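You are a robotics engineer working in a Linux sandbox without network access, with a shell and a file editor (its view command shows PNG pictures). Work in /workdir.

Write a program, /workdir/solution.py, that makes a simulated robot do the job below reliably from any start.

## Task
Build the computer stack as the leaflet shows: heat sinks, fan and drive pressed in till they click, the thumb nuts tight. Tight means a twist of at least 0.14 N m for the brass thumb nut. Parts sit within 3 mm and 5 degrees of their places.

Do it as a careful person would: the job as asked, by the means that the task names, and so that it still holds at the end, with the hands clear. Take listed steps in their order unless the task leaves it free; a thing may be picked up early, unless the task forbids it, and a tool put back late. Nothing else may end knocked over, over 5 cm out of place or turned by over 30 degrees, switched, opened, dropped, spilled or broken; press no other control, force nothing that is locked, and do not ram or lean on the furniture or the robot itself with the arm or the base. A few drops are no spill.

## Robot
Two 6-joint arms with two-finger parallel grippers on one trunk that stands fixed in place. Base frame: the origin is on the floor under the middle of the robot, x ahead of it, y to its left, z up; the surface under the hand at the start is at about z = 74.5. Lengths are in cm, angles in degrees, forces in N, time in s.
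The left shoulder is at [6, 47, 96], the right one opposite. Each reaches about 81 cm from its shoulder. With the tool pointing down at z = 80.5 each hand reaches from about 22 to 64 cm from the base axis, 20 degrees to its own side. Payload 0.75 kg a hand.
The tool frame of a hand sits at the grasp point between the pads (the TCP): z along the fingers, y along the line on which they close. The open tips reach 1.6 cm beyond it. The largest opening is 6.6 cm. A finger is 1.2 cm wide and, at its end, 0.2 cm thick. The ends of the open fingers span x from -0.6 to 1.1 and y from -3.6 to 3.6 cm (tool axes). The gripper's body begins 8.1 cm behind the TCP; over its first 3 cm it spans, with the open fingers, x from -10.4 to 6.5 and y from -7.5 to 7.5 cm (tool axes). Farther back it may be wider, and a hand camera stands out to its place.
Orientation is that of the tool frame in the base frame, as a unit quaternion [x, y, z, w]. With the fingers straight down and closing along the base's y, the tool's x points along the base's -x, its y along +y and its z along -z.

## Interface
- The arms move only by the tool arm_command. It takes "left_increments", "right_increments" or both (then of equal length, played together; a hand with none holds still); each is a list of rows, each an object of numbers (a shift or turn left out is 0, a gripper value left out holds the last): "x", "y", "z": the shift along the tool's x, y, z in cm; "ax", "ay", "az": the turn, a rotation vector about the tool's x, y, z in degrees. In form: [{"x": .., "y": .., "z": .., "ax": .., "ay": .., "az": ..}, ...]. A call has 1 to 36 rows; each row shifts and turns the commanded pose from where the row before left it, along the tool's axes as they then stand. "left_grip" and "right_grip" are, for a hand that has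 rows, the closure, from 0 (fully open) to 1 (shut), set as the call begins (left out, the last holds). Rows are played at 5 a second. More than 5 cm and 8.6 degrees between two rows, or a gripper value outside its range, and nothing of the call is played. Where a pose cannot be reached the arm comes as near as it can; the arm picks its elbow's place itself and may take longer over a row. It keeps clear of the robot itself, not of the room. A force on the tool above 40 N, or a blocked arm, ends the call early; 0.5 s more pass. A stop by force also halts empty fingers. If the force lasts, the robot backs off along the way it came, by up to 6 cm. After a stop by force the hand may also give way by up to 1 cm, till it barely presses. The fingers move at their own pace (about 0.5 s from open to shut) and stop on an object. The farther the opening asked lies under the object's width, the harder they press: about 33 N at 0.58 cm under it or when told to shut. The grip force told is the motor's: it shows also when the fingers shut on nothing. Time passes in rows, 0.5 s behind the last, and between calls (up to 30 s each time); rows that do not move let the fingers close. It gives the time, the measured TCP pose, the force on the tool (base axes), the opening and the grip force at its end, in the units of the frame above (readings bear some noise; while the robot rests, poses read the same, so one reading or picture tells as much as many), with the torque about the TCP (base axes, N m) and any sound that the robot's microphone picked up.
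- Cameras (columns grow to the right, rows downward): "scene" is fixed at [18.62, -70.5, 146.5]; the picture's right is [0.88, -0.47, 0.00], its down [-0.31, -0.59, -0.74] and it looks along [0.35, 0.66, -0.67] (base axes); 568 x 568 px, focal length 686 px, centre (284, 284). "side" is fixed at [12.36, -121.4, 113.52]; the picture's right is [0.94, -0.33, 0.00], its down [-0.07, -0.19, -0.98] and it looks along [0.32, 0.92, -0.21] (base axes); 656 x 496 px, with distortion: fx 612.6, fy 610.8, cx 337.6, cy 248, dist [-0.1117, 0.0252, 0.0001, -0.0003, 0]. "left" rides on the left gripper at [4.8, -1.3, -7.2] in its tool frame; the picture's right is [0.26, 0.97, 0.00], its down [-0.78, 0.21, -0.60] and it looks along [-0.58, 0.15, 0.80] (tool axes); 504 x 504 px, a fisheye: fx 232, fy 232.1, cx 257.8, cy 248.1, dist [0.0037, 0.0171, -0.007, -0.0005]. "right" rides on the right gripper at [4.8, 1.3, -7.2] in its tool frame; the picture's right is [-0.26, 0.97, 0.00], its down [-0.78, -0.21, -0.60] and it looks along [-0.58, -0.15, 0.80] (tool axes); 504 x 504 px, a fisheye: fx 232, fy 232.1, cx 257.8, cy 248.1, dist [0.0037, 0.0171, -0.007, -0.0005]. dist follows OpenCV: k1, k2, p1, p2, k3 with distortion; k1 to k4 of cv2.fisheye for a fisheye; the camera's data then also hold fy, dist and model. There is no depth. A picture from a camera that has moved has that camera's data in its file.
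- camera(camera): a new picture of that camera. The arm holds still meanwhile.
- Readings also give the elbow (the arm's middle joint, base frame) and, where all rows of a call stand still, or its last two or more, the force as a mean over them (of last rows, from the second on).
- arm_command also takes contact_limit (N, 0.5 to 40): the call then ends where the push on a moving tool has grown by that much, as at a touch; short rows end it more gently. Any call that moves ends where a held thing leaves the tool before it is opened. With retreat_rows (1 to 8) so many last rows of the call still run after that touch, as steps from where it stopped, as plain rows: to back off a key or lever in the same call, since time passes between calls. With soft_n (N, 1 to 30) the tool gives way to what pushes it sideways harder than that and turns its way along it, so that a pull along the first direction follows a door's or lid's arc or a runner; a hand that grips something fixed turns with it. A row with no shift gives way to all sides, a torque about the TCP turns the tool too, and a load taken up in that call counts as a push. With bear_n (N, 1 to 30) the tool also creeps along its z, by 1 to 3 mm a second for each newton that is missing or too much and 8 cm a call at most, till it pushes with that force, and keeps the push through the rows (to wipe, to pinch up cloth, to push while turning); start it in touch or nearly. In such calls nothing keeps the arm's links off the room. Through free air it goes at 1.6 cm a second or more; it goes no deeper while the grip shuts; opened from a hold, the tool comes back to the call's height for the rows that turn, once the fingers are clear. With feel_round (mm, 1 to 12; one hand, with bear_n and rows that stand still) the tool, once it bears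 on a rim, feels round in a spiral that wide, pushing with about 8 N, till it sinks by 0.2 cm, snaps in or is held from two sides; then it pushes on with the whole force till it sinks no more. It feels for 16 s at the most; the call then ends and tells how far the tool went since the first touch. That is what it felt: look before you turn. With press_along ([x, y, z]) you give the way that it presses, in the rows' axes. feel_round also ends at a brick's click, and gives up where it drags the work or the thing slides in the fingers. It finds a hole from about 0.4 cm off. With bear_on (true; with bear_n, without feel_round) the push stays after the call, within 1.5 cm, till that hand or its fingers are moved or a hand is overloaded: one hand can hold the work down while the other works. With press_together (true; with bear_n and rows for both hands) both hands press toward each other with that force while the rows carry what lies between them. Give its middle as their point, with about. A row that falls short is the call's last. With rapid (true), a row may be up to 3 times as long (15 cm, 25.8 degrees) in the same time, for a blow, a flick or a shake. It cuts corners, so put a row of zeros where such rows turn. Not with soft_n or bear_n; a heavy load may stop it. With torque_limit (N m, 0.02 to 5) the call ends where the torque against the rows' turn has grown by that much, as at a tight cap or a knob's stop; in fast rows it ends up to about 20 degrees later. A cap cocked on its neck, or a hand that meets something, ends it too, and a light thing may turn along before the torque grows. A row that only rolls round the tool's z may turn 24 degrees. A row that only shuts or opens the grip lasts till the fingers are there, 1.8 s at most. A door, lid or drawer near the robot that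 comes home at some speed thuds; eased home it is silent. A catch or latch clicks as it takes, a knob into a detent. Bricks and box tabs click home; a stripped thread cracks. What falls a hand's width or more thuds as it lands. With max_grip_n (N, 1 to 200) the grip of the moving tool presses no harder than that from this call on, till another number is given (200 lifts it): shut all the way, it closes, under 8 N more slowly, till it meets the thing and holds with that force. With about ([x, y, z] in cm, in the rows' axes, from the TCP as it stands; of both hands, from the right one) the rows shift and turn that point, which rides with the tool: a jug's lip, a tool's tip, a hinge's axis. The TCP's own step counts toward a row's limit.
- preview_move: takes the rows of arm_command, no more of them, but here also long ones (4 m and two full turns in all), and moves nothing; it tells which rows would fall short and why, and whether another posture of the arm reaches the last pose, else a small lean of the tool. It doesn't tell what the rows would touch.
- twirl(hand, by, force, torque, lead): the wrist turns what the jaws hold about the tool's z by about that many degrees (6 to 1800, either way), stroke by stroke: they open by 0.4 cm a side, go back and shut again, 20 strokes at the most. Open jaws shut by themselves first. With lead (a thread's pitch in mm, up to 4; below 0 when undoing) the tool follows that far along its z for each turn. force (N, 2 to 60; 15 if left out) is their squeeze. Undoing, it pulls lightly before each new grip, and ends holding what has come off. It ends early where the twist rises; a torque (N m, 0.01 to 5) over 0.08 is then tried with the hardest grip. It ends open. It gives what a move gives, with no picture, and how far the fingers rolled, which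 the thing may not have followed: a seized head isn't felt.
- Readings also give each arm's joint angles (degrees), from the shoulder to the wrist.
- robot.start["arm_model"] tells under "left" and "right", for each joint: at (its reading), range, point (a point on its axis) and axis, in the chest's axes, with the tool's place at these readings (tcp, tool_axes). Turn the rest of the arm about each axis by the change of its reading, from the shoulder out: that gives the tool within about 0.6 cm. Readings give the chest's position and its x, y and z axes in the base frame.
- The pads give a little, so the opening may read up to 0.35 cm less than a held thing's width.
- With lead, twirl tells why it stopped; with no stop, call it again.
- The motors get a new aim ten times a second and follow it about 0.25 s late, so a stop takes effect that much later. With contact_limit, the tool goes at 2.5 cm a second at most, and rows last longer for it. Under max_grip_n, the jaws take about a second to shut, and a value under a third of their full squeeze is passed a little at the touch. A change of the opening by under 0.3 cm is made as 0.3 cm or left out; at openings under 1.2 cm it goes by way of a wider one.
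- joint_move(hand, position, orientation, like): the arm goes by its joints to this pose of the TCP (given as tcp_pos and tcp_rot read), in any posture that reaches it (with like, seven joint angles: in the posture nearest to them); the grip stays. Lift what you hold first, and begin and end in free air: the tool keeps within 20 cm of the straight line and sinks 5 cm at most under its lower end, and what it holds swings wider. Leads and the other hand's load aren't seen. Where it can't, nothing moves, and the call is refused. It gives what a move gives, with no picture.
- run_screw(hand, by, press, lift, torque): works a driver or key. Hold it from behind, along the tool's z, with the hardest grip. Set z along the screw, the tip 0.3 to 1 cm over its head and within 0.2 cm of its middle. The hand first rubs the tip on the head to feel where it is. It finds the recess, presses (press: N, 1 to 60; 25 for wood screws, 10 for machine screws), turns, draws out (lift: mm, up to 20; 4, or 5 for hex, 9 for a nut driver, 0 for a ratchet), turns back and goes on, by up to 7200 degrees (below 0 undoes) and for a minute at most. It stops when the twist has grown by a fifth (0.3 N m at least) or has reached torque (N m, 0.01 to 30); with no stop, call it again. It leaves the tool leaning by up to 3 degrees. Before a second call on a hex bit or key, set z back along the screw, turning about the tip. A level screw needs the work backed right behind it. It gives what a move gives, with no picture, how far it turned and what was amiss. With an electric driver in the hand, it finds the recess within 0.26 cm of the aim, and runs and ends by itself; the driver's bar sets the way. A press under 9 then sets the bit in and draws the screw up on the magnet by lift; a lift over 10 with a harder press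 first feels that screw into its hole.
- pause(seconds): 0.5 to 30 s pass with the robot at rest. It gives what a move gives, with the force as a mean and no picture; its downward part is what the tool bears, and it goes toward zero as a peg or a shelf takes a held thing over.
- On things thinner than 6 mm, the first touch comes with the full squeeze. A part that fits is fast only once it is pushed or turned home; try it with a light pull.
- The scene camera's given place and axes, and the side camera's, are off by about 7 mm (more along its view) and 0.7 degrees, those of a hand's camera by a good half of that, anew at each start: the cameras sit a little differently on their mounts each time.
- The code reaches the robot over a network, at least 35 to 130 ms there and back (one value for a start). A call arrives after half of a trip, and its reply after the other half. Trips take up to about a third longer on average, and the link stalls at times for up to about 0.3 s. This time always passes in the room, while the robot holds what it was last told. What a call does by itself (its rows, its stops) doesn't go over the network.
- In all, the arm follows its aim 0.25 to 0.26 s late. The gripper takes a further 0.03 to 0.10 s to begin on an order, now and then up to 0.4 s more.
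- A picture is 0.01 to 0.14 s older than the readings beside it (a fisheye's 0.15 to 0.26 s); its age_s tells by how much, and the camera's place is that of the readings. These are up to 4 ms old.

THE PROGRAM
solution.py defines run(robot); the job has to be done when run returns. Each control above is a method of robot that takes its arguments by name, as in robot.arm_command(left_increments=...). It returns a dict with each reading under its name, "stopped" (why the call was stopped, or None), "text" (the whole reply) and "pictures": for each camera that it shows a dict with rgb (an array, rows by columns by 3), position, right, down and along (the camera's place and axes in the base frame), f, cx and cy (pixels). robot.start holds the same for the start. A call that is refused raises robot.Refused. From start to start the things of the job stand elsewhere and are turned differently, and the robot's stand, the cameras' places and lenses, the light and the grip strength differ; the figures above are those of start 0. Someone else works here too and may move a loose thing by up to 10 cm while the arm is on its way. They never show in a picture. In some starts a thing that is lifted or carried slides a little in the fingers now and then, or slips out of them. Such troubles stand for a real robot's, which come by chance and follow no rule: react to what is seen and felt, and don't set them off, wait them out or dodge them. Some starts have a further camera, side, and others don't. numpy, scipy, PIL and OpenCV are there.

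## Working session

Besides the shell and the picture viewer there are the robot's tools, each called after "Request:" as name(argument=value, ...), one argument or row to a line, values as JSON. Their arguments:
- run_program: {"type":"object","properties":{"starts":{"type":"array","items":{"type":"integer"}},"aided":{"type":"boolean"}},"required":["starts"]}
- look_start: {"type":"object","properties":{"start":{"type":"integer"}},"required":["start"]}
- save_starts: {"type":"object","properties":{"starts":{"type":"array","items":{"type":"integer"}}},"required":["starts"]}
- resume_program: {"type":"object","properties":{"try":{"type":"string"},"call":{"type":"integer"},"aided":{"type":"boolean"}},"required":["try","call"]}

Start 0 reads:
time: 0.0
left_tcp_pos: [26.55, 11.47, 108.21]
left_tcp_rot: [0.002, 1.0, 0.007, -0.003]
left_force: [0.0, -0.4, 0.2]
left_wrist_torque: [0.03, 0.02, 0.01]
left_grip_width: 6.6
left_grasp_force: 0.2
left_joint angles: [59.9, 11.1, 0.0, 71.5, 0.0, 98.3, 59.7]
left_elbow: [11.81, 36.91, 124.28]
right_tcp_pos: [32.53, -13.61, 102.2]
right_tcp_rot: [-0.002, 1.0, -0.006, -0.005]
right_force: [0.0, -0.3, -1.0]
right_wrist_torque: [-0.02, 0.0, 0.01]
right_grip_width: 6.6
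right_grasp_force: 0.0
right_joint angles: [51.6, 13.9, 0.0, 79.0, 0.0, 87.9, 51.3]
right_elbow: [14.1, -36.81, 123.69]
chest position: [-0.0, 0.01, 96.0]
chest axes: [[1.0, 0.0, 0.0], [0.0, 1.0, 0.0], [0.0, 0.0, 1.0]]
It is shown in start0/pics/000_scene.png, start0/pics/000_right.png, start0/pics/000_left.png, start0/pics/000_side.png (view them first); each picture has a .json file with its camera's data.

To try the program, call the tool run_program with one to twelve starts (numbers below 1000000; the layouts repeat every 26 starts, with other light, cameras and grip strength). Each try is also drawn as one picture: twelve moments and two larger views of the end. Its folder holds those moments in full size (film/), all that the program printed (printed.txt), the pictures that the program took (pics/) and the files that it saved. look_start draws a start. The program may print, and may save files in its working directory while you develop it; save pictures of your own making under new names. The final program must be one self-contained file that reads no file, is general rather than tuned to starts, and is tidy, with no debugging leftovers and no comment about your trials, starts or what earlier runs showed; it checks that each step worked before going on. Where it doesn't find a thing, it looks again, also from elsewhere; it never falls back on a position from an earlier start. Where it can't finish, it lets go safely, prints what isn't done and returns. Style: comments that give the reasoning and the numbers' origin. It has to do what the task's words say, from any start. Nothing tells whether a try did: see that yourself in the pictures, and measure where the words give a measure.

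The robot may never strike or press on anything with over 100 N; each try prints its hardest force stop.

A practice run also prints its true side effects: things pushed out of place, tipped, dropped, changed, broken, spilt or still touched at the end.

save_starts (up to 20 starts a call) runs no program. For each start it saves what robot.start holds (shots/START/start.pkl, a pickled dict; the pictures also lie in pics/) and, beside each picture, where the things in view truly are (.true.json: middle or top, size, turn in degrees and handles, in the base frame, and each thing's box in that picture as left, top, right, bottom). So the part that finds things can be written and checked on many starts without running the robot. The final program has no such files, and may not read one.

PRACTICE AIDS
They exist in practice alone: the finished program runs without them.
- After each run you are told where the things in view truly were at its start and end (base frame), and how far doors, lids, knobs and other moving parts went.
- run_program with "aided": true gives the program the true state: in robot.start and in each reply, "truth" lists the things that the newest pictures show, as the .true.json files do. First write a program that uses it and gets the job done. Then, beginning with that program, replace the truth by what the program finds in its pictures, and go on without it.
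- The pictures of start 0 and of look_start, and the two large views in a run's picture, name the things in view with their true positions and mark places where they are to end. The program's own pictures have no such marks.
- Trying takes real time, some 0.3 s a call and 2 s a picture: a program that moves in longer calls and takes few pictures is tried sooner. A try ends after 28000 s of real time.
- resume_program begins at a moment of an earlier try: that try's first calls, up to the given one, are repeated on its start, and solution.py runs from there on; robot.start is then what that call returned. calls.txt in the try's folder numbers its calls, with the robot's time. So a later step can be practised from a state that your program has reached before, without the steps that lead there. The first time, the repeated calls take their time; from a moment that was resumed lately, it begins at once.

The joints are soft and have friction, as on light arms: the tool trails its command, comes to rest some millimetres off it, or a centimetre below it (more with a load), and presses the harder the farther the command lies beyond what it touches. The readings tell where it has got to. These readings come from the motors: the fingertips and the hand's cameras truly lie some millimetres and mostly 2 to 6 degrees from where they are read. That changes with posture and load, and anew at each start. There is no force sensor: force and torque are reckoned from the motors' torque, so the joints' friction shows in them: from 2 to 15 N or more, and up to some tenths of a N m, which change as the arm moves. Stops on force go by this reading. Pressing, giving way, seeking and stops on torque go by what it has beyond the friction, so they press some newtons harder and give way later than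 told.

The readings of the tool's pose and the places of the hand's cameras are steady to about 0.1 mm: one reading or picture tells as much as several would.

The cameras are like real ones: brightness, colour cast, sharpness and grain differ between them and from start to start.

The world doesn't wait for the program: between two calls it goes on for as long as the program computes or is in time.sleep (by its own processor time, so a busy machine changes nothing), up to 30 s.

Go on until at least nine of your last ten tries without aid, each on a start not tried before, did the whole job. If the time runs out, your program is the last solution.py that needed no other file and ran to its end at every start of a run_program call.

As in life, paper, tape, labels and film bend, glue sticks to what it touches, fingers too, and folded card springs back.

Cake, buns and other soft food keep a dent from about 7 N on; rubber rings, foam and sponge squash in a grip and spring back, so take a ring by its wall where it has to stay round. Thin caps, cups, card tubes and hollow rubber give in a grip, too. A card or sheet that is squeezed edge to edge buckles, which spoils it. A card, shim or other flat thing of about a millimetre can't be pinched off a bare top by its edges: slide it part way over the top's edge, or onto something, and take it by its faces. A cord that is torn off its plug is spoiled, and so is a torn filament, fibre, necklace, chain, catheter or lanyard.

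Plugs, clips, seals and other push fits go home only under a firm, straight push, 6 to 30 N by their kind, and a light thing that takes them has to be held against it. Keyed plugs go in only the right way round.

```bash
cd /workdir; ls -laR . | head -50; cat start0/pics/*.json; nproc; free -g; python3 -c "import cv2, scipy, numpy; print(cv2.__version__, scipy.__version__, numpy.__version__)"; pip list 2>/dev/null
```

```text
.:
total 16
drwxr-xr-x  4 agent agent 4096 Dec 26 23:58 .
drwxr-xr-x 22 root  root  4096 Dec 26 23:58 ..
drwxr-xr-x  2 agent agent 4096 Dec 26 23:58 pics
drwxr-xr-x  3 agent agent 4096 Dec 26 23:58 start0

./pics:
total 8
drwxr-xr-x 2 agent agent 4096 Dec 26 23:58 .
drwxr-xr-x 4 agent agent 4096 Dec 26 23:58 ..

./start0:
total 12
drwxr-xr-x 3 agent agent 4096 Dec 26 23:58 .
drwxr-xr-x 4 agent agent 4096 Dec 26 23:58 ..
drwxr-xr-x 2 agent agent 4096 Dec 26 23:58 pics

./start0/pics:
total 1632
drwxr-xr-x 2 agent agent   4096 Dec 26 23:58 .
drwxr-xr-x 3 agent agent   4096 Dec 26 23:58 ..
-rw-r--r-- 1 agent agent    272 Jan  1  1970 000_left.json
-rw-r--r-- 1 agent agent 378365 Jan  1  1970 000_left.png
-rw-r--r-- 1 agent agent    274 Jan  1  1970 000_right.json
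-rw-r--r-- 1 agent agent 376403 Jan  1  1970 000_right.png
-rw-r--r-- 1 agent agent    195 Jan  1  1970 000_scene.json
-rw-r--r-- 1 agent agent 475458 Jan  1  1970 000_scene.png
-rw-r--r-- 1 agent agent    276 Jan  1  1970 000_side.json
-rw-r--r-- 1 agent agent 405514 Jan  1  1970 000_side.png
{"position": [21.84, 10.15, 115.49], "right": [-0.2525, 0.9675, 0.0144], "down": [0.7808, 0.1949, 0.5935], "along": [0.5714, 0.1611, -0.8047], "f": 232.0, "cx": 257.8, "cy": 248.1, "fy": 232.1, "dist": [0.0037, 0.0171, -0.007, -0.0005], "model": "fisheye", "age_s": 0.205}{"position": [27.69, -12.25, 109.49], "right": [0.2532, 0.9673, -0.013], "down": [0.7811, -0.1965, 0.5928], "along": [0.5709, -0.1602, -0.8052], "f": 232.0, "cx": 257.8, "cy": 248.1, "fy": 232.1, "dist": [0.0037, 0.0171, -0.007, -0.0005], "model": "fisheye", "age_s": 0.235}{"position": [18.62, -70.5, 146.5], "right": [0.8847, -0.4663, 0.0], "down": [-0.3126, -0.5932, -0.7419], "along": [0.3459, 0.6563, -0.6705], "f": 685.5, "cx": 284.0, "cy": 284.0, "age_s": 0.104}{"position": [12.36, -121.4, 113.52], "right": [0.9447, -0.3278, 0.0], "down": [-0.0676, -0.1949, -0.9785], "along": [0.3208, 0.9244, -0.2063], "f": 612.6, "cx": 337.6, "cy": 248.0, "fy": 610.8, "dist": [-0.1117, 0.0252, 0.0001, -0.0003, 0], "model": "radial", "age_s": 0.114}2
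               total        used        free      shared  buff/cache   available
Mem:               3           0           3           0           0           3
Swap:              0           0           0
4.12.0 1.16.1 2.3.5
```

View /workdir/start0/pics/000_scene.png

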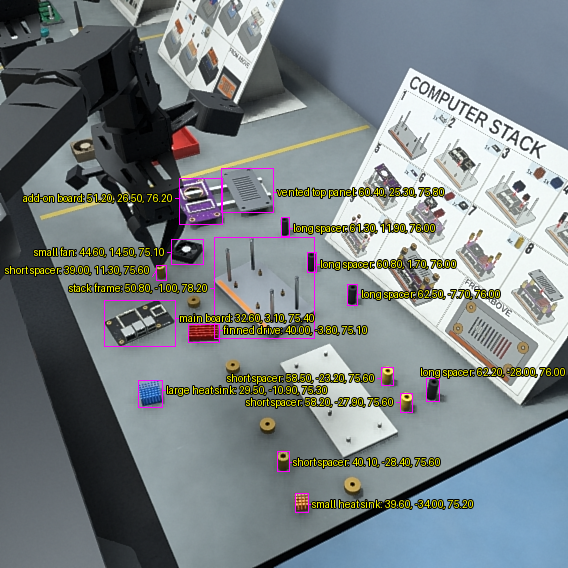

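View /workdir/start0/pics/000_right.png

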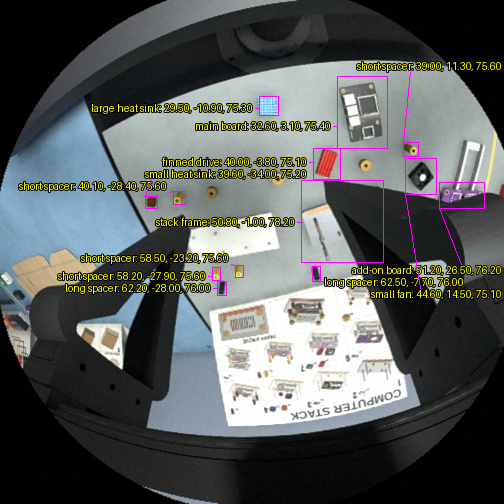

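View /workdir/start0/pics/000_left.png

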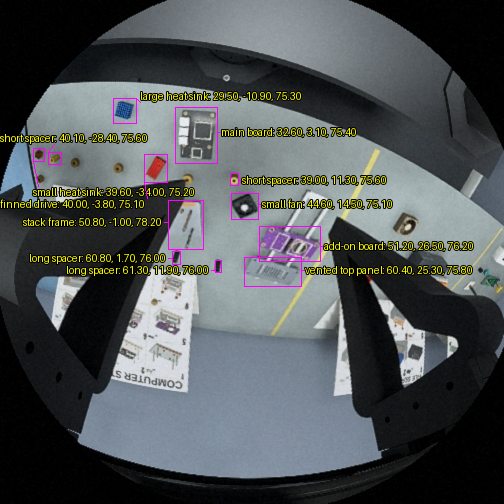

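View /workdir/start0/pics/000_side.png

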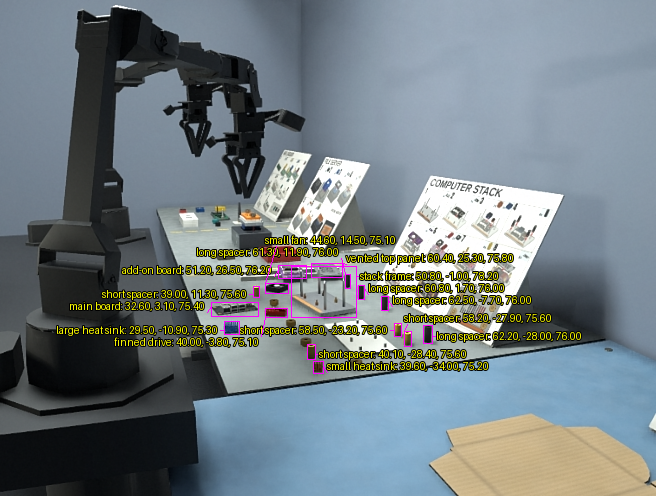

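Request:
save_starts(
  starts=[0,1,2,3,4,5,6,7,8,9,10,11,12],
)

```text
shots/0: start.pkl, pics/000_scene.true.json, pics/000_right.true.json, pics/000_left.true.json, pics/000_side.true.json
shots/1: start.pkl, pics/000_scene.true.json, pics/000_right.true.json, pics/000_left.true.json, pics/000_side.true.json
shots/2: start.pkl, pics/000_scene.true.json, pics/000_right.true.json, pics/000_left.true.json, pics/000_side.true.json
shots/3: start.pkl, pics/000_scene.true.json, pics/000_right.true.json, pics/000_left.true.json, pics/000_side.true.json
shots/4: start.pkl, pics/000_scene.true.json, pics/000_right.true.json, pics/000_left.true.json, pics/000_side.true.json
shots/5: start.pkl, pics/000_scene.true.json, pics/000_right.true.json, pics/000_left.true.json, pics/000_side.true.json
shots/6: start.pkl, pics/000_scene.true.json, pics/000_right.true.json, pics/000_left.true.json, pics/000_side.true.json
shots/7: start.pkl, pics/000_scene.true.json, pics/000_right.true.json, pics/000_left.true.json, pics/000_side.true.json
shots/8: start.pkl, pics/000_scene.true.json, pics/000_right.true.json, pics/000_left.true.json, pics/000_side.true.json
shots/9: start.pkl, pics/000_scene.true.json, pics/000_right.true.json, pics/000_left.true.json, pics/000_side.true.json
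shots/10: start.pkl, pics/000_scene.true.json, pics/000_right.true.json, pics/000_left.true.json, pics/000_side.true.json
shots/11: start.pkl, pics/000_scene.true.json, pics/000_right.true.json, pics/000_left.true.json, pics/000_side.true.json
shots/12: start.pkl, pics/000_scene.true.json, pics/000_right.true.json, pics/000_left.true.json, pics/000_side.true.json
```

```bash
cd /workdir; ls shots/0/pics; cat shots/0/pics/000_scene.true.json; echo; python3 -c "
import pickle
d=pickle.load(open('shots/0/start.pkl','rb'))
for k,v in d.items():
    if k=='pictures':
        for c,p in v.items(): print(c,{a:(b if a!='rgb' else b.shape) for a,b in p.items()})
    else: print(k,':',v)
"
```

```text
000_left.json
000_left.png
000_left.true.json
000_right.json
000_right.png
000_right.true.json
000_scene.json
000_scene.png
000_scene.true.json
000_side.json
000_side.png
000_side.true.json
{"time_s": 0.0, "things": [{"name": "stack frame", "centre": [50.8, -1.0, 78.2], "size": [15.0, 8.4, 7.4], "yaw": -80.0, "tilt": 0, "foot_top_z": [74.5, 81.9], "box": [214, 237, 314, 338]}, {"name": "main board", "centre": [32.6, 3.1, 75.4], "size": [8.8, 5.8, 1.7], "yaw": 6.0, "tilt": 0, "foot_top_z": [74.5, 76.2], "box": [104, 300, 175, 346]}, {"name": "add-on board", "centre": [51.2, 26.5, 76.2], "size": [12.8, 5.9, 1.0], "yaw": -98.0, "tilt": 0, "foot_top_z": [75.7, 76.7], "box": [179, 178, 222, 224]}, {"name": "vented top panel", "centre": [60.4, 25.3, 75.8], "size": [12.8, 5.9, 0.3], "yaw": -98.0, "tilt": 0, "foot_top_z": [75.7, 76.0], "box": [221, 168, 273, 212]}, {"name": "long spacer", "centre": [61.3, 11.9, 76.0], "size": [1.4, 1.4, 3.0], "yaw": -70.0, "tilt": 0, "foot_top_z": [74.5, 77.5], "box": [281, 217, 289, 236]}, {"name": "short spacer", "centre": [40.1, -28.4, 75.6], "size": [1.4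, 1.4, 2.2], "yaw": 113.0, "tilt": 0, "foot_top_z": [74.5, 76.7], "box": [277, 451, 289, 471]}, {"name": "long spacer", "centre": [60.8, 1.7, 76.0], "size": [1.4, 1.4, 3.0], "yaw": -64.0, "tilt": 0, "foot_top_z": [74.5, 77.5], "box": [307, 252, 316, 272]}, {"name": "short spacer", "centre": [39.0, 11.3, 75.6], "size": [1.4, 1.4, 2.2], "yaw": 70.0, "tilt": 0, "foot_top_z": [74.5, 76.7], "box": [156, 265, 166, 280]}, {"name": "long spacer", "centre": [62.5, -7.7, 76.0], "size": [1.4, 1.4, 3.0], "yaw": -110.0, "tilt": 0, "foot_top_z": [74.5, 77.5], "box": [347, 284, 357, 305]}, {"name": "short spacer", "centre": [58.2, -27.9, 75.6], "size": [1.4, 1.4, 2.2], "yaw": -86.0, "tilt": 0, "foot_top_z": [74.5, 76.7], "box": [400, 393, 412, 412]}, {"name": "long spacer", "centre": [62.2, -28.0, 76.0], "size": [1.4, 1.4, 3.0], "yaw": 24.0, "tilt": 0, "foot_top_z": [74.5, 77.5], "box": [426, 378, 439, 401]}, {"name": "short spacer", "centre": [58.5, -23.2, 75.6], "size": [1.4, 1.4, 2.2], "yaw": 0.0, "tilt": 0, "foot_top_z": [74.5, 76.7], "box": [381, 367, 393, 385]}, {"name": "large heat sink", "centre": [29.5, -10.9, 75.3], "size": [2.6, 2.6, 1.6], "yaw": -12.0, "tilt": 0, "foot_top_z": [74.5, 76.1], "box": [138, 380, 162, 407]}, {"name": "small heat sink", "centre": [39.6, -34.0, 75.2], "size": [1.4, 1.4, 1.4], "yaw": 66.0, "tilt": 0, "foot_top_z": [74.5, 75.9], "box": [295, 493, 308, 512]}, {"name": "small fan", "centre": [44.6, 14.5, 75.1], "size": [4.0, 4.0, 1.2], "yaw": 41.0, "tilt": 0, "foot_top_z": [74.5, 75.7], "box": [171, 239, 203, 264]}, {"name": "finned drive", "centre": [40.0, -3.8, 75.1], "size": [2.2, 4.2, 1.2], "yaw": 65.0, "tilt": 0, "foot_top_z": [74.5, 75.7], "box": [188, 324, 219, 342]}]}
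stopped : None
text : time: 0.0
left_tcp_pos: [26.55, 11.47, 108.21]
left_tcp_rot: [0.002, 1.0, 0.007, -0.003]
left_force: [0.0, -0.4, 0.2]
left_wrist_torque: [0.03, 0.02, 0.01]
left_grip_width: 6.6
left_grasp_force: 0.2
left_joint angles: [59.9, 11.1, 0.0, 71.5, 0.0, 98.3, 59.7]
left_elbow: [11.81, 36.91, 124.28]
right_tcp_pos: [32.53, -13.61, 102.2]
right_tcp_rot: [-0.002, 1.0, -0.006, -0.005]
right_force: [0.0, -0.3, -1.0]
right_wrist_torque: [-0.02, 0.0, 0.01]
right_grip_width: 6.6
right_grasp_force: 0.0
right_joint angles: [51.6, 13.9, 0.0, 79.0, 0.0, 87.9, 51.3]
right_elbow: [14.1, -36.81, 123.69]
chest position: [-0.0, 0.01, 96.0]
chest axes: [[1.0, 0.0, 0.0], [0.0, 1.0, 0.0], [0.0, 0.0, 1.0]]
time : 0.0
left_tcp_pos : [26.55, 11.47, 108.21]
left_tcp_rot : [0.002, 1.0, 0.007, -0.003]
left_force : [0.0, -0.4, 0.2]
left_wrist_torque : [0.03, 0.02, 0.01]
left_grip_width : 6.6
left_grasp_force : 0.2
left_joint angles : [59.9, 11.1, 0.0, 71.5, 0.0, 98.3, 59.7]
left_elbow : [11.81, 36.91, 124.28]
right_tcp_pos : [32.53, -13.61, 102.2]
right_tcp_rot : [-0.002, 1.0, -0.006, -0.005]
right_force : [0.0, -0.3, -1.0]
right_wrist_torque : [-0.02, 0.0, 0.01]
right_grip_width : 6.6
right_grasp_force : 0.0
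right_joint angles : [51.6, 13.9, 0.0, 79.0, 0.0, 87.9, 51.3]
right_elbow : [14.1, -36.81, 123.69]
chest position : [-0.0, 0.01, 96.0]
chest axes : [[1.0, 0.0, 0.0], [0.0, 1.0, 0.0], [0.0, 0.0, 1.0]]
scene {'position': array([ 18.62, -70.5 , 146.5 ]), 'right': array([ 0.8847, -0.4663,  0.    ]), 'down': array([-0.3126, -0.5932, -0.7419]), 'along': array([ 0.3459,  0.6563, -0.6705]), 'f': 685.5, 'cx': 284.0, 'cy': 284.0, 'age_s': 0.104, 'rgb': (568, 568, 3)}
right {'position': array([ 27.69, -12.25, 109.49]), 'right': array([ 0.2532,  0.9673, -0.013 ]), 'down': array([ 0.7811, -0.1965,  0.5928]), 'along': array([ 0.5709, -0.1602, -0.8052]), 'f': 232.0, 'cx': 257.8, 'cy': 248.1, 'fy': 232.1, 'dist': array([ 0.0037,  0.0171, -0.007 , -0.0005]), 'model': 'fisheye', 'age_s': 0.235, 'rgb': (504, 504, 3)}
left {'position': array([ 21.84,  10.15, 115.49]), 'right': array([-0.2525,  0.9675,  0.0144]), 'down': array([0.7808, 0.1949, 0.5935]), 'along': array([ 0.5714,  0.1611, -0.8047]), 'f': 232.0, 'cx': 257.8, 'cy': 248.1, 'fy': 232.1, 'dist': array([ 0.0037,  0.0171, -0.007 , -0.0005]), 'model': 'fisheye', 'age_s': 0.205, 'rgb': (504, 504, 3)}
side {'position': array([  12.36, -121.4 ,  113.52]), 'right': array([ 0.9447, -0.3278,  0.    ]), 'down': array([-0.0676, -0.1949, -0.9785]), 'along': array([ 0.3208,  0.9244, -0.2063]), 'f': 612.6, 'cx': 337.6, 'cy': 248.0, 'fy': 610.8, 'dist': array([-1.117e-01,  2.520e-02,  1.000e-04, -3.000e-04,  0.000e+00]), 'model': 'radial', 'age_s': 0.114, 'rgb': (496, 656, 3)}
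arm_model : {'left': {'at': [59.95, 11.09, 0.01, 71.49, 0.02, 98.32, 59.74], 'range': [[-175.0, 175.0], [-104.0, 70.0], [0.0, 0.0], [2.0, 178.0], [-175.0, 175.0], [-105.0, 126.0], [-175.0, 175.0]], 'point': [[6.0, 47.0, -4.8], [6.0, 47.0, 0.0], [6.0, 47.0, 0.0], [11.82, 36.95, 28.29], [21.75, 19.78, 30.88], [26.71, 11.2, 32.17], [26.63, 11.34, 21.7]], 'axis': [[0.0, 0.0, -1.0], [0.8656, 0.5008, 0.0], [0.0, 0.0, 0.0], [0.8656, 0.5008, 0.0], [-0.4966, 0.8583, -0.1292], [0.8656, 0.5007, -0.0004], [0.0082, -0.0133, 0.9999]], 'slides': [False, False, False, False, False, False, False], 'tcp': [26.56, 11.46, 12.2], 'tool_axes': [[-1.0, 0.0029, 0.0074], [0.003, 0.9999, 0.0133], [-0.0074, 0.0133, -0.9999]]}, 'right': {'at': [51.56, 13.88, 0.0, 79.01, -0.01, 87.94, 51.31], 'range': [[-175.0, 175.0], [-104.0, 70.0], [0.0, 0.0], [2.0, 178.0], [-175.0, 175.0], [-105.0, 126.0], [-175.0, 175.0]], 'point': [[6.0, -47.0, -4.81], [6.0, -47.0, 0.0], [6.0, -47.0, 0.0], [14.07, -36.84, 27.7], [26.48, -21.19, 26.69], [32.69, -13.37, 26.18], [32.6, -13.49, 15.71]], 'axis': [[0.0, 0.0, 1.0], [-0.7833, 0.6217, 0.0], [0.0, 0.0, 0.0], [-0.7833, 0.6217, 0.0], [0.6209, 0.7823, -0.0504], [-0.7833, 0.6217, -0.0001], [-0.0089, -0.0114, -0.9999]], 'slides': [False, False, False, False, False, False, False], 'tcp': [32.52, -13.6, 6.21], 'tool_axes': [[-1.0, -0.0035, 0.0081], [-0.0036, 0.9999, -0.0114], [-0.0081, -0.0114, -0.9999]]}}
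```

Request:
save_starts(
  starts=[13,14,15,16,17,18,19,20,21,22,23,24,25],
)

```text
shots/13: start.pkl, pics/000_scene.true.json, pics/000_right.true.json, pics/000_left.true.json, pics/000_side.true.json
shots/14: start.pkl, pics/000_scene.true.json, pics/000_right.true.json, pics/000_left.true.json, pics/000_side.true.json
shots/15: start.pkl, pics/000_scene.true.json, pics/000_right.true.json, pics/000_left.true.json, pics/000_side.true.json
shots/16: start.pkl, pics/000_scene.true.json, pics/000_right.true.json, pics/000_left.true.json, pics/000_side.true.json
shots/17: start.pkl, pics/000_scene.true.json, pics/000_right.true.json, pics/000_left.true.json, pics/000_side.true.json
shots/18: start.pkl, pics/000_scene.true.json, pics/000_right.true.json, pics/000_left.true.json, pics/000_side.true.json
shots/19: start.pkl, pics/000_scene.true.json, pics/000_right.true.json, pics/000_left.true.json, pics/000_side.true.json
shots/20: start.pkl, pics/000_scene.true.json, pics/000_right.true.json, pics/000_left.true.json, pics/000_side.true.json
shots/21: start.pkl, pics/000_scene.true.json, pics/000_right.true.json, pics/000_left.true.json, pics/000_side.true.json
shots/22: start.pkl, pics/000_scene.true.json, pics/000_right.true.json, pics/000_left.true.json, pics/000_side.true.json
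shots/23: start.pkl, pics/000_scene.true.json, pics/000_right.true.json, pics/000_left.true.json, pics/000_side.true.json
shots/24: start.pkl, pics/000_scene.true.json, pics/000_right.true.json, pics/000_left.true.json, pics/000_side.true.json
shots/25: start.pkl, pics/000_scene.true.json, pics/000_right.true.json, pics/000_left.true.json, pics/000_side.true.json
```

```bash
cd /workdir; mkdir -p v; cat > mont.py <<'E'
import sys, cv2, numpy as np
def mont(ims, cols, size=None):
    h=max(i.shape[0] for i in ims); w=max(i.shape[1] for i in ims)
    rows=(len(ims)+cols-1)//cols
    out=np.zeros((rows*h,cols*w,3),np.uint8)
    for k,i in enumerate(ims):
        r,c=divmod(k,cols); out[r*h:r*h+i.shape[0],c*w:c*w+i.shape[1]]=i
    return out
if __name__=='__main__':
    out=sys.argv[1]; cols=int(sys.argv[2]); sc=float(sys.argv[3])
    ims=[cv2.resize(cv2.imread(f),None,fx=sc,fy=sc,interpolation=cv2.INTER_CUBIC if sc>1 else cv2.INTER_AREA) for f in sys.argv[4:]]
    cv2.imwrite(out,mont(ims,cols))
E
python3 mont.py v/a.png 1 2.4 shots/0/pics/000_scene.png
python3 mont.py v/b.png 3 1 shots/{1,2,3,4,5,6}/pics/000_scene.png
```

```text
(no output)
```

View /workdir/v/a.png

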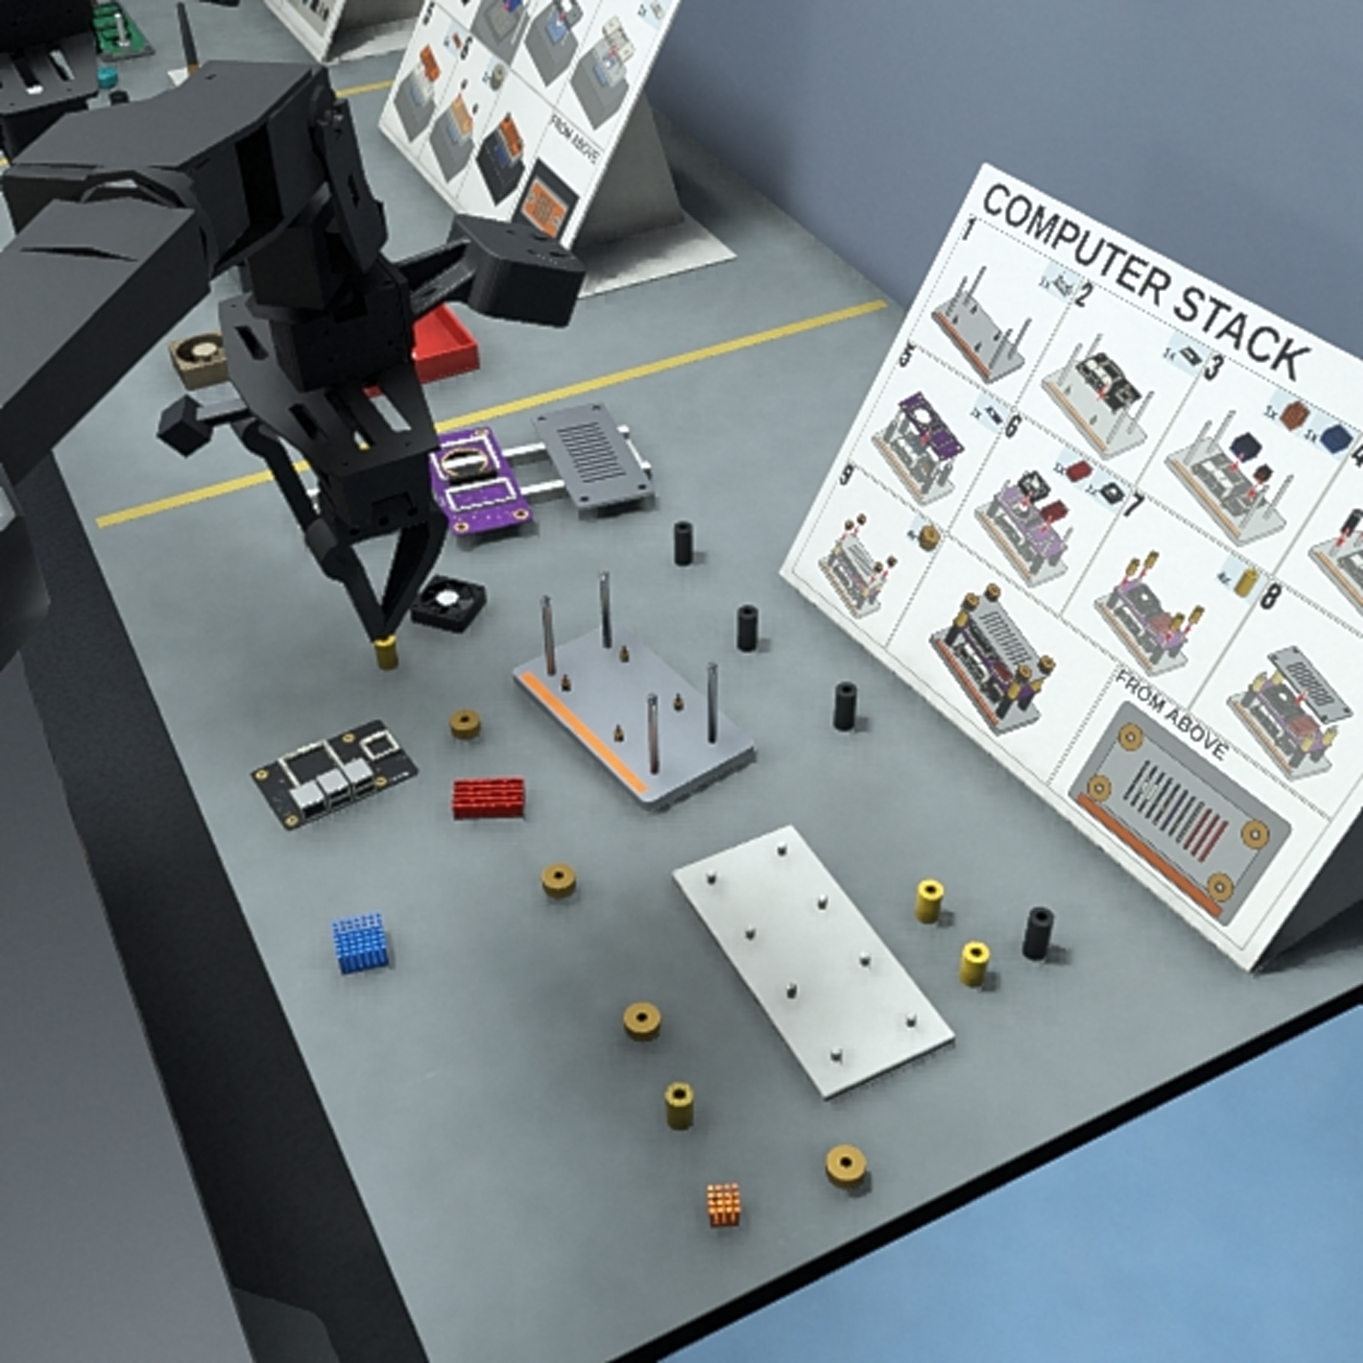

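View /workdir/v/b.png

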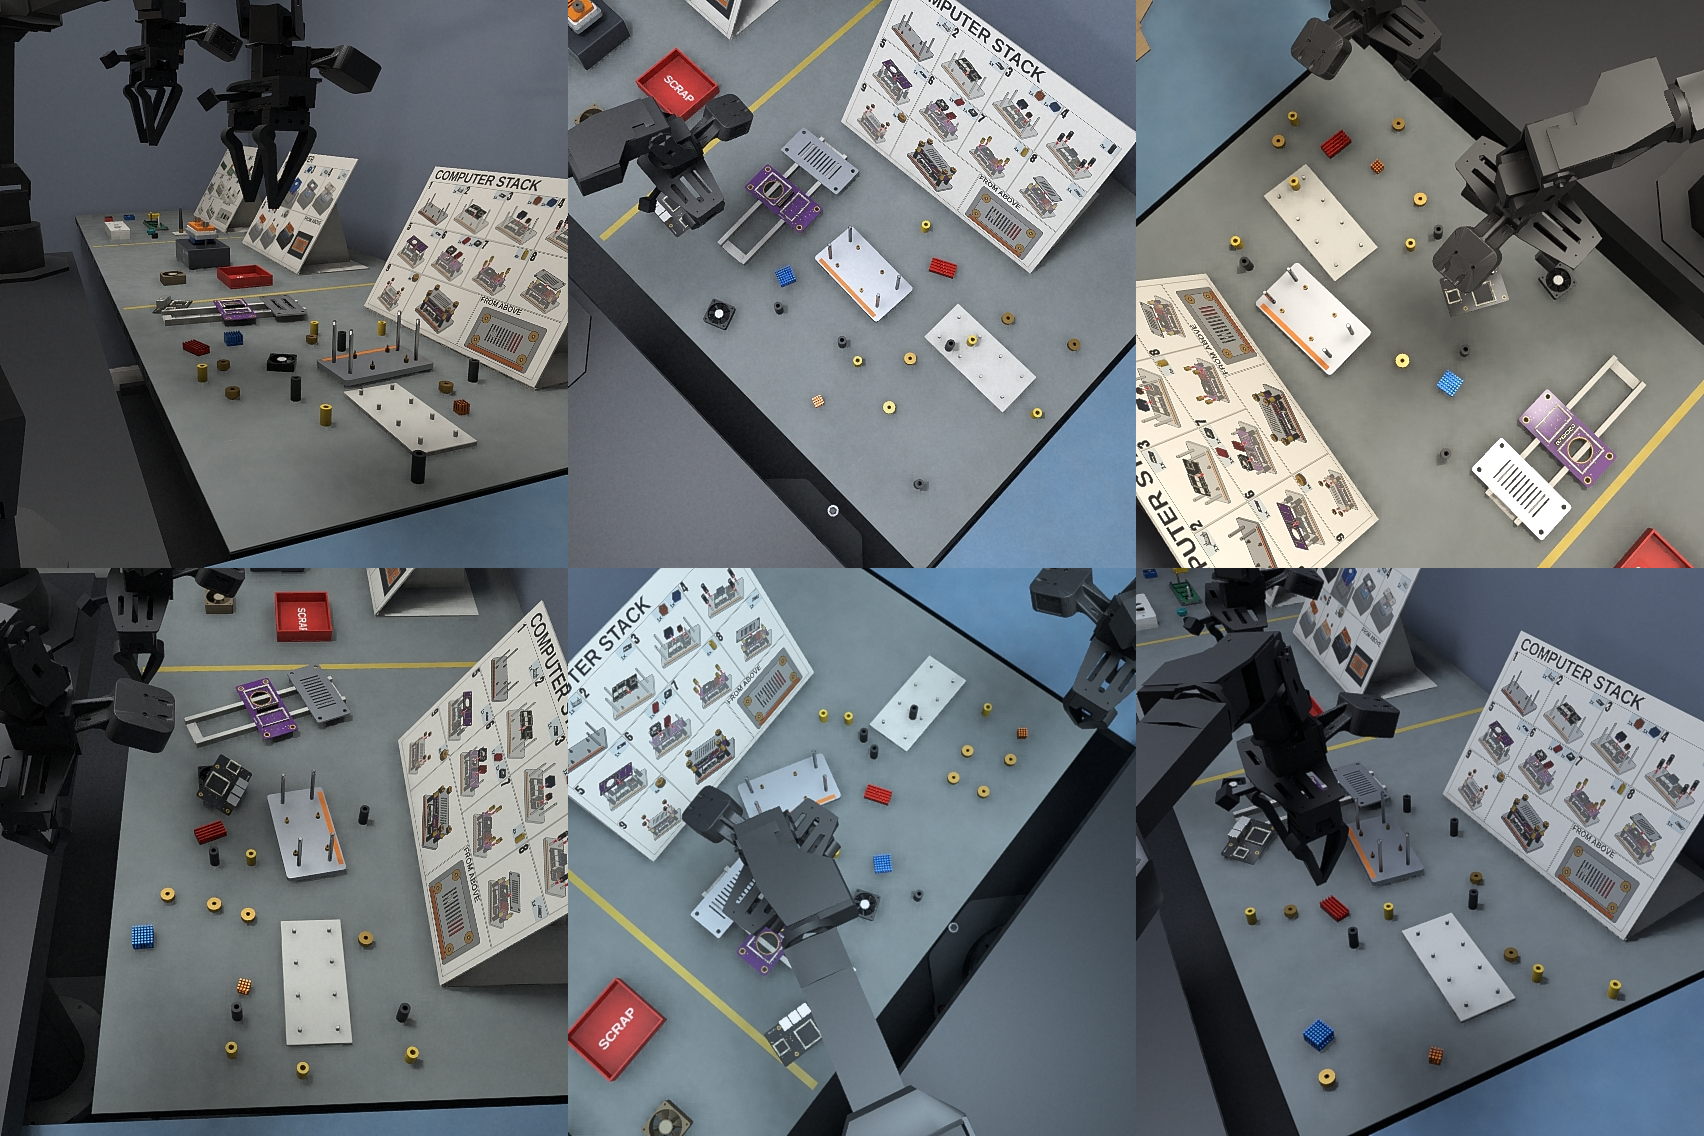

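```bash
cd /workdir; python3 mont.py v/a.png 4 0.85 shots/{7,8,9,10,11,12,13,14,15,16,17,18}/pics/000_scene.png
python3 mont.py v/b.png 4 0.85 shots/{19,20,21,22,23,24,25}/pics/000_scene.png
python3 - <<'E'
import json,glob,pickle
for s in range(26):
    al={}
    for f in glob.glob(f'shots/{s}/pics/*.true.json'):
        for t in json.load(open(f))['things']:
            al[(t['name'],tuple(t['centre']))]=t
    d=pickle.load(open(f'shots/{s}/start.pkl','rb'))
    print(s, list(d['pictures']), d['pictures']['scene']['position'], d['pictures']['scene']['f'], d['pictures']['scene']['rgb'].shape, d['pictures']['left']['rgb'].shape, d['pictures']['left']['f'],d['pictures']['left'].get('model'), d['chest position'], len(al))
    print('   ', '; '.join(f"{t['name'][:9]} {t['centre']} {t['yaw']:.0f}"+(f" T{t['tilt']}" if t['tilt'] else '') for k,t in sorted(al.items()) if t['name'] in('stack frame','main board','add-on board','vented top panel') or t['tilt'] or 'nut' in t['name']))
E
```

```text
0 ['scene', 'right', 'left', 'side'] [ 18.62 -70.5  146.5 ] 685.5 (568, 568, 3) (504, 504, 3) 232.0 fisheye [-0.0, 0.01, 96.0] 16
    add-on bo [51.2, 26.5, 76.2] -98; main boar [32.6, 3.1, 75.4] 6; stack fra [50.8, -1.0, 78.2] -80; vented to [60.4, 25.3, 75.8] -98
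1 ['scene', 'right', 'left', 'side'] [ 13.02 -70.62 108.15] 619.8 (568, 568, 3) (504, 504, 3) 232.0 fisheye [0.0, -0.0, 95.99] 16
    add-on bo [44.1, 34.5, 76.2] -95; main boar [34.6, 43.7, 75.4] -116; stack fra [55.5, 2.7, 78.2] -175; vented to [53.2, 33.7, 75.8] -95
2 ['scene', 'right', 'left', 'side'] [ 21.99  -6.65 195.89] 765.0 (568, 568, 3) (504, 504, 3) 232.0 fisheye [0.0, -0.0, 96.0] 16
    add-on bo [51.7, 39.1, 76.2] -86; main boar [37.6, 51.3, 75.4] -93; stack fra [51.7, 20.3, 78.2] -93; vented to [60.9, 39.7, 75.8] -86
3 ['scene', 'right', 'left', 'side'] [ 58.62  39.13 173.23] 701.4 (568, 568, 3) (504, 504, 3) 232.0 fisheye [0.03, -0.0, 95.99] 16
    add-on bo [42.8, 52.0, 76.2] -90; main boar [36.5, 28.7, 75.4] -29; stack fra [55.6, 15.5, 78.2] 91; vented to [52.0, 51.9, 75.8] -90
4 ['scene', 'right', 'left', 'side'] [ 44.42 -50.57 160.04] 738.2 (568, 568, 3) (504, 504, 3) 232.0 fisheye [0.0, -0.01, 96.01] 16
    add-on bo [46.3, 35.0, 76.2] -69; main boar [39.9, 19.0, 76.5] 66 T24; stack fra [51.1, 10.3, 78.2] 99; vented to [54.9, 38.3, 75.8] -69
5 ['scene', 'right', 'left', 'side'] [ 25.69  36.82 172.05] 633.1 (568, 568, 3) (504, 504, 3) 232.0 fisheye [0.0, 0.01, 95.99] 16
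    add-on bo [44.2, 32.3, 76.2] -90; main boar [32.2, 41.7, 75.4] 75; stack fra [57.6, 13.7, 78.2] -118; vented to [53.4, 32.3, 75.8] -90
6 ['scene', 'right', 'left', 'side'] [ 19.1  -64.81 146.04] 692.1 (568, 568, 3) (504, 504, 3) 232.0 fisheye [0.0, -0.02, 96.0] 16
    add-on bo [46.2, 30.3, 76.2] -88; main boar [33.6, 24.4, 76.2] -135 T9; stack fra [52.0, 13.4, 78.2] -95; vented to [55.4, 30.6, 75.8] -88
7 ['scene', 'right', 'left', 'side'] [ 60.22 -12.26 178.33] 600.7 (568, 568, 3) (504, 504, 3) 232.0 fisheye [-0.01, -0.02, 96.0] 16
    add-on bo [57.3, 36.5, 76.2] -79; main boar [44.3, 34.1, 76.5] -101 T16; stack fra [46.5, 7.8, 78.2] -166; vented to [66.3, 38.3, 75.8] -79
8 ['scene', 'right', 'left', 'side'] [ 22.48  -5.92 175.67] 644.9 (568, 568, 3) (504, 504, 3) 232.0 fisheye [0.01, 0.01, 95.99] 16
    add-on bo [45.6, 24.3, 76.2] -93; main boar [39.3, 7.9, 76.2] -86 T17; stack fra [53.2, 4.9, 78.2] -80; vented to [54.8, 23.9, 75.8] -93
9 ['scene', 'right', 'left', 'side'] [ 60.86 -78.69 181.52] 756.1 (568, 568, 3) (504, 504, 3) 232.0 fisheye [0.0, -0.0, 95.98] 16
    add-on bo [41.3, 36.0, 76.2] -92; main boar [36.4, 23.4, 75.4] -13; stack fra [49.5, 10.0, 78.2] -90; vented to [50.5, 35.8, 75.8] -92
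10 ['scene', 'right', 'left', 'side'] [-14.29 -45.31 119.82] 639.1 (568, 568, 3) (504, 504, 3) 232.0 fisheye [0.0, -0.03, 95.99] 16
    add-on bo [38.1, 50.8, 76.2] -79; main boar [30.2, 37.9, 75.4] 162; stack fra [47.1, 28.7, 78.2] -91; vented to [47.2, 52.5, 75.8] -79
11 ['scene', 'right', 'left', 'side'] [ 17.55  70.3  143.12] 691.6 (568, 568, 3) (504, 504, 3) 232.0 fisheye [0.01, -0.01, 95.99] 16
    add-on bo [38.0, 28.8, 76.2] -89; main boar [25.0, 12.1, 76.7] -43 T31; stack fra [43.3, 10.3, 78.2] -74; vented to [47.2, 29.0, 75.8] -89
12 ['scene', 'right', 'left', 'side'] [ 19.23  81.47 141.87] 780.3 (568, 568, 3) (504, 504, 3) 232.0 fisheye [0.01, 0.0, 96.0] 16
    add-on bo [52.2, 36.8, 76.2] -86; main boar [32.4, 22.3, 75.4] 69; stack fra [44.7, 6.2, 78.2] -179; vented to [61.4, 37.5, 75.8] -86
13 ['scene', 'right', 'left', 'side'] [ 13.69  17.94 170.73] 670.2 (568, 568, 3) (504, 504, 3) 232.0 fisheye [0.01, -0.01, 95.99] 16
    add-on bo [41.6, 30.5, 76.2] -99; main boar [33.5, 17.7, 75.4] -91; stack fra [50.1, 7.3, 78.2] 82; vented to [50.7, 29.0, 75.8] -99
14 ['scene', 'right', 'left', 'side'] [ 70.48 -40.16 158.2 ] 595.6 (568, 568, 3) (504, 504, 3) 232.0 fisheye [-0.01, 0.0, 96.01] 16
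    add-on bo [39.9, 31.1, 76.2] -89; main boar [28.2, 28.1, 76.8] 0 T33; stack fra [36.7, 8.0, 78.2] 105; vented to [49.1, 31.2, 75.8] -89
15 ['scene', 'right', 'left', 'side'] [ 76.46 -58.1  184.78] 780.3 (568, 568, 3) (504, 504, 3) 232.0 fisheye [0.0, 0.02, 96.01] 16
    add-on bo [52.6, 43.8, 76.2] -80; main boar [39.4, 29.8, 75.4] 94; stack fra [50.9, 26.3, 78.2] 103; vented to [61.7, 45.4, 75.8] -80
16 ['scene', 'right', 'left', 'side'] [ 31.63  74.5  142.22] 611.2 (568, 568, 3) (504, 504, 3) 232.0 fisheye [0.01, -0.01, 96.01] 16
    add-on bo [45.8, 32.3, 76.2] -83; main boar [40.3, 17.4, 75.4] -146; stack fra [57.1, 7.4, 78.2] -64; vented to [54.9, 33.4, 75.8] -83
17 ['scene', 'right', 'left', 'side'] [ 51.65 -52.27 160.24] 653.0 (568, 568, 3) (504, 504, 3) 232.0 fisheye [-0.0, -0.01, 96.0] 16
    add-on bo [45.3, 23.2, 76.2] -86; main boar [33.3, 21.3, 76.6] 158; stack fra [47.2, 8.6, 78.2] -168; vented to [54.5, 23.8, 75.8] -86
18 ['scene', 'right', 'left', 'side'] [  33.09 -119.39  130.36] 772.3 (568, 568, 3) (504, 504, 3) 232.0 fisheye [0.0, -0.02, 96.01] 16
    add-on bo [39.2, 18.6, 76.2] -90; main boar [54.8, 18.6, 76.0] 93 T13; stack fra [56.0, 0.8, 78.2] -80; vented to [48.4, 18.5, 75.8] -90
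19 ['scene', 'right', 'left', 'side'] [  9.05  16.43 174.2 ] 653.0 (568, 568, 3) (504, 504, 3) 232.0 fisheye [-0.01, 0.01, 96.0] 16
    add-on bo [40.0, 43.5, 76.2] -85; main boar [47.8, 30.4, 76.4] -2 T17; short spa [54.7, -7.2, 75.2] -81 T90; stack fra [41.2, 17.3, 78.2] -127; vented to [49.2, 44.4, 75.8] -85
20 ['scene', 'right', 'left', 'side'] [  8.59   2.16 176.39] 734.0 (568, 568, 3) (504, 504, 3) 232.0 fisheye [0.02, -0.01, 95.99] 16
    add-on bo [41.3, 22.3, 76.2] -89; main boar [30.8, 26.0, 76.6] 7; stack fra [51.1, 2.6, 78.2] -95; vented to [50.5, 22.5, 75.8] -89
21 ['scene', 'right', 'left', 'side'] [  7.3  -10.2  208.46] 780.3 (568, 568, 3) (504, 504, 3) 232.0 fisheye [0.01, -0.01, 96.0] 16
    add-on bo [46.4, 33.5, 76.2] -90; main boar [33.2, 41.8, 75.4] 178; stack fra [47.5, 13.3, 78.2] -98; vented to [55.6, 33.6, 75.8] -90
22 ['scene', 'right', 'left', 'side'] [ 13.8  -70.69 114.42] 572.0 (568, 568, 3) (504, 504, 3) 232.0 fisheye [-0.0, 0.01, 95.98] 16
    add-on bo [50.7, 37.6, 76.2] -94; main boar [39.0, 43.2, 76.2] 97 T11; stack fra [52.5, 15.8, 78.2] -114; vented to [59.9, 36.9, 75.8] -94
23 ['scene', 'right', 'left', 'side'] [ 24.34 -54.91 139.46] 572.0 (568, 568, 3) (504, 504, 3) 232.0 fisheye [-0.0, -0.01, 95.99] 16
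    add-on bo [46.8, 40.8, 76.2] -75; main boar [38.0, 35.0, 76.6] -91; stack fra [40.3, 18.9, 78.2] 80; vented to [55.7, 43.2, 75.8] -75
24 ['scene', 'right', 'left', 'side'] [ 19.13 -61.6  136.96] 702.0 (568, 568, 3) (504, 504, 3) 232.0 fisheye [-0.0, -0.0, 96.03] 16
    add-on bo [48.4, 29.1, 76.2] -80; main boar [35.7, 41.1, 75.4] 129; stack fra [49.5, 10.0, 78.2] -90; vented to [57.5, 30.6, 75.8] -80
25 ['scene', 'right', 'left', 'side'] [ 49.87   5.9  178.74] 636.3 (568, 568, 3) (504, 504, 3) 232.0 fisheye [0.01, -0.01, 96.01] 16
    add-on bo [47.3, 27.5, 76.2] -92; main boar [36.1, 23.7, 76.3] -59 T11; stack fra [54.4, 6.5, 78.2] -68; vented to [56.5, 27.1, 75.8] -92
```

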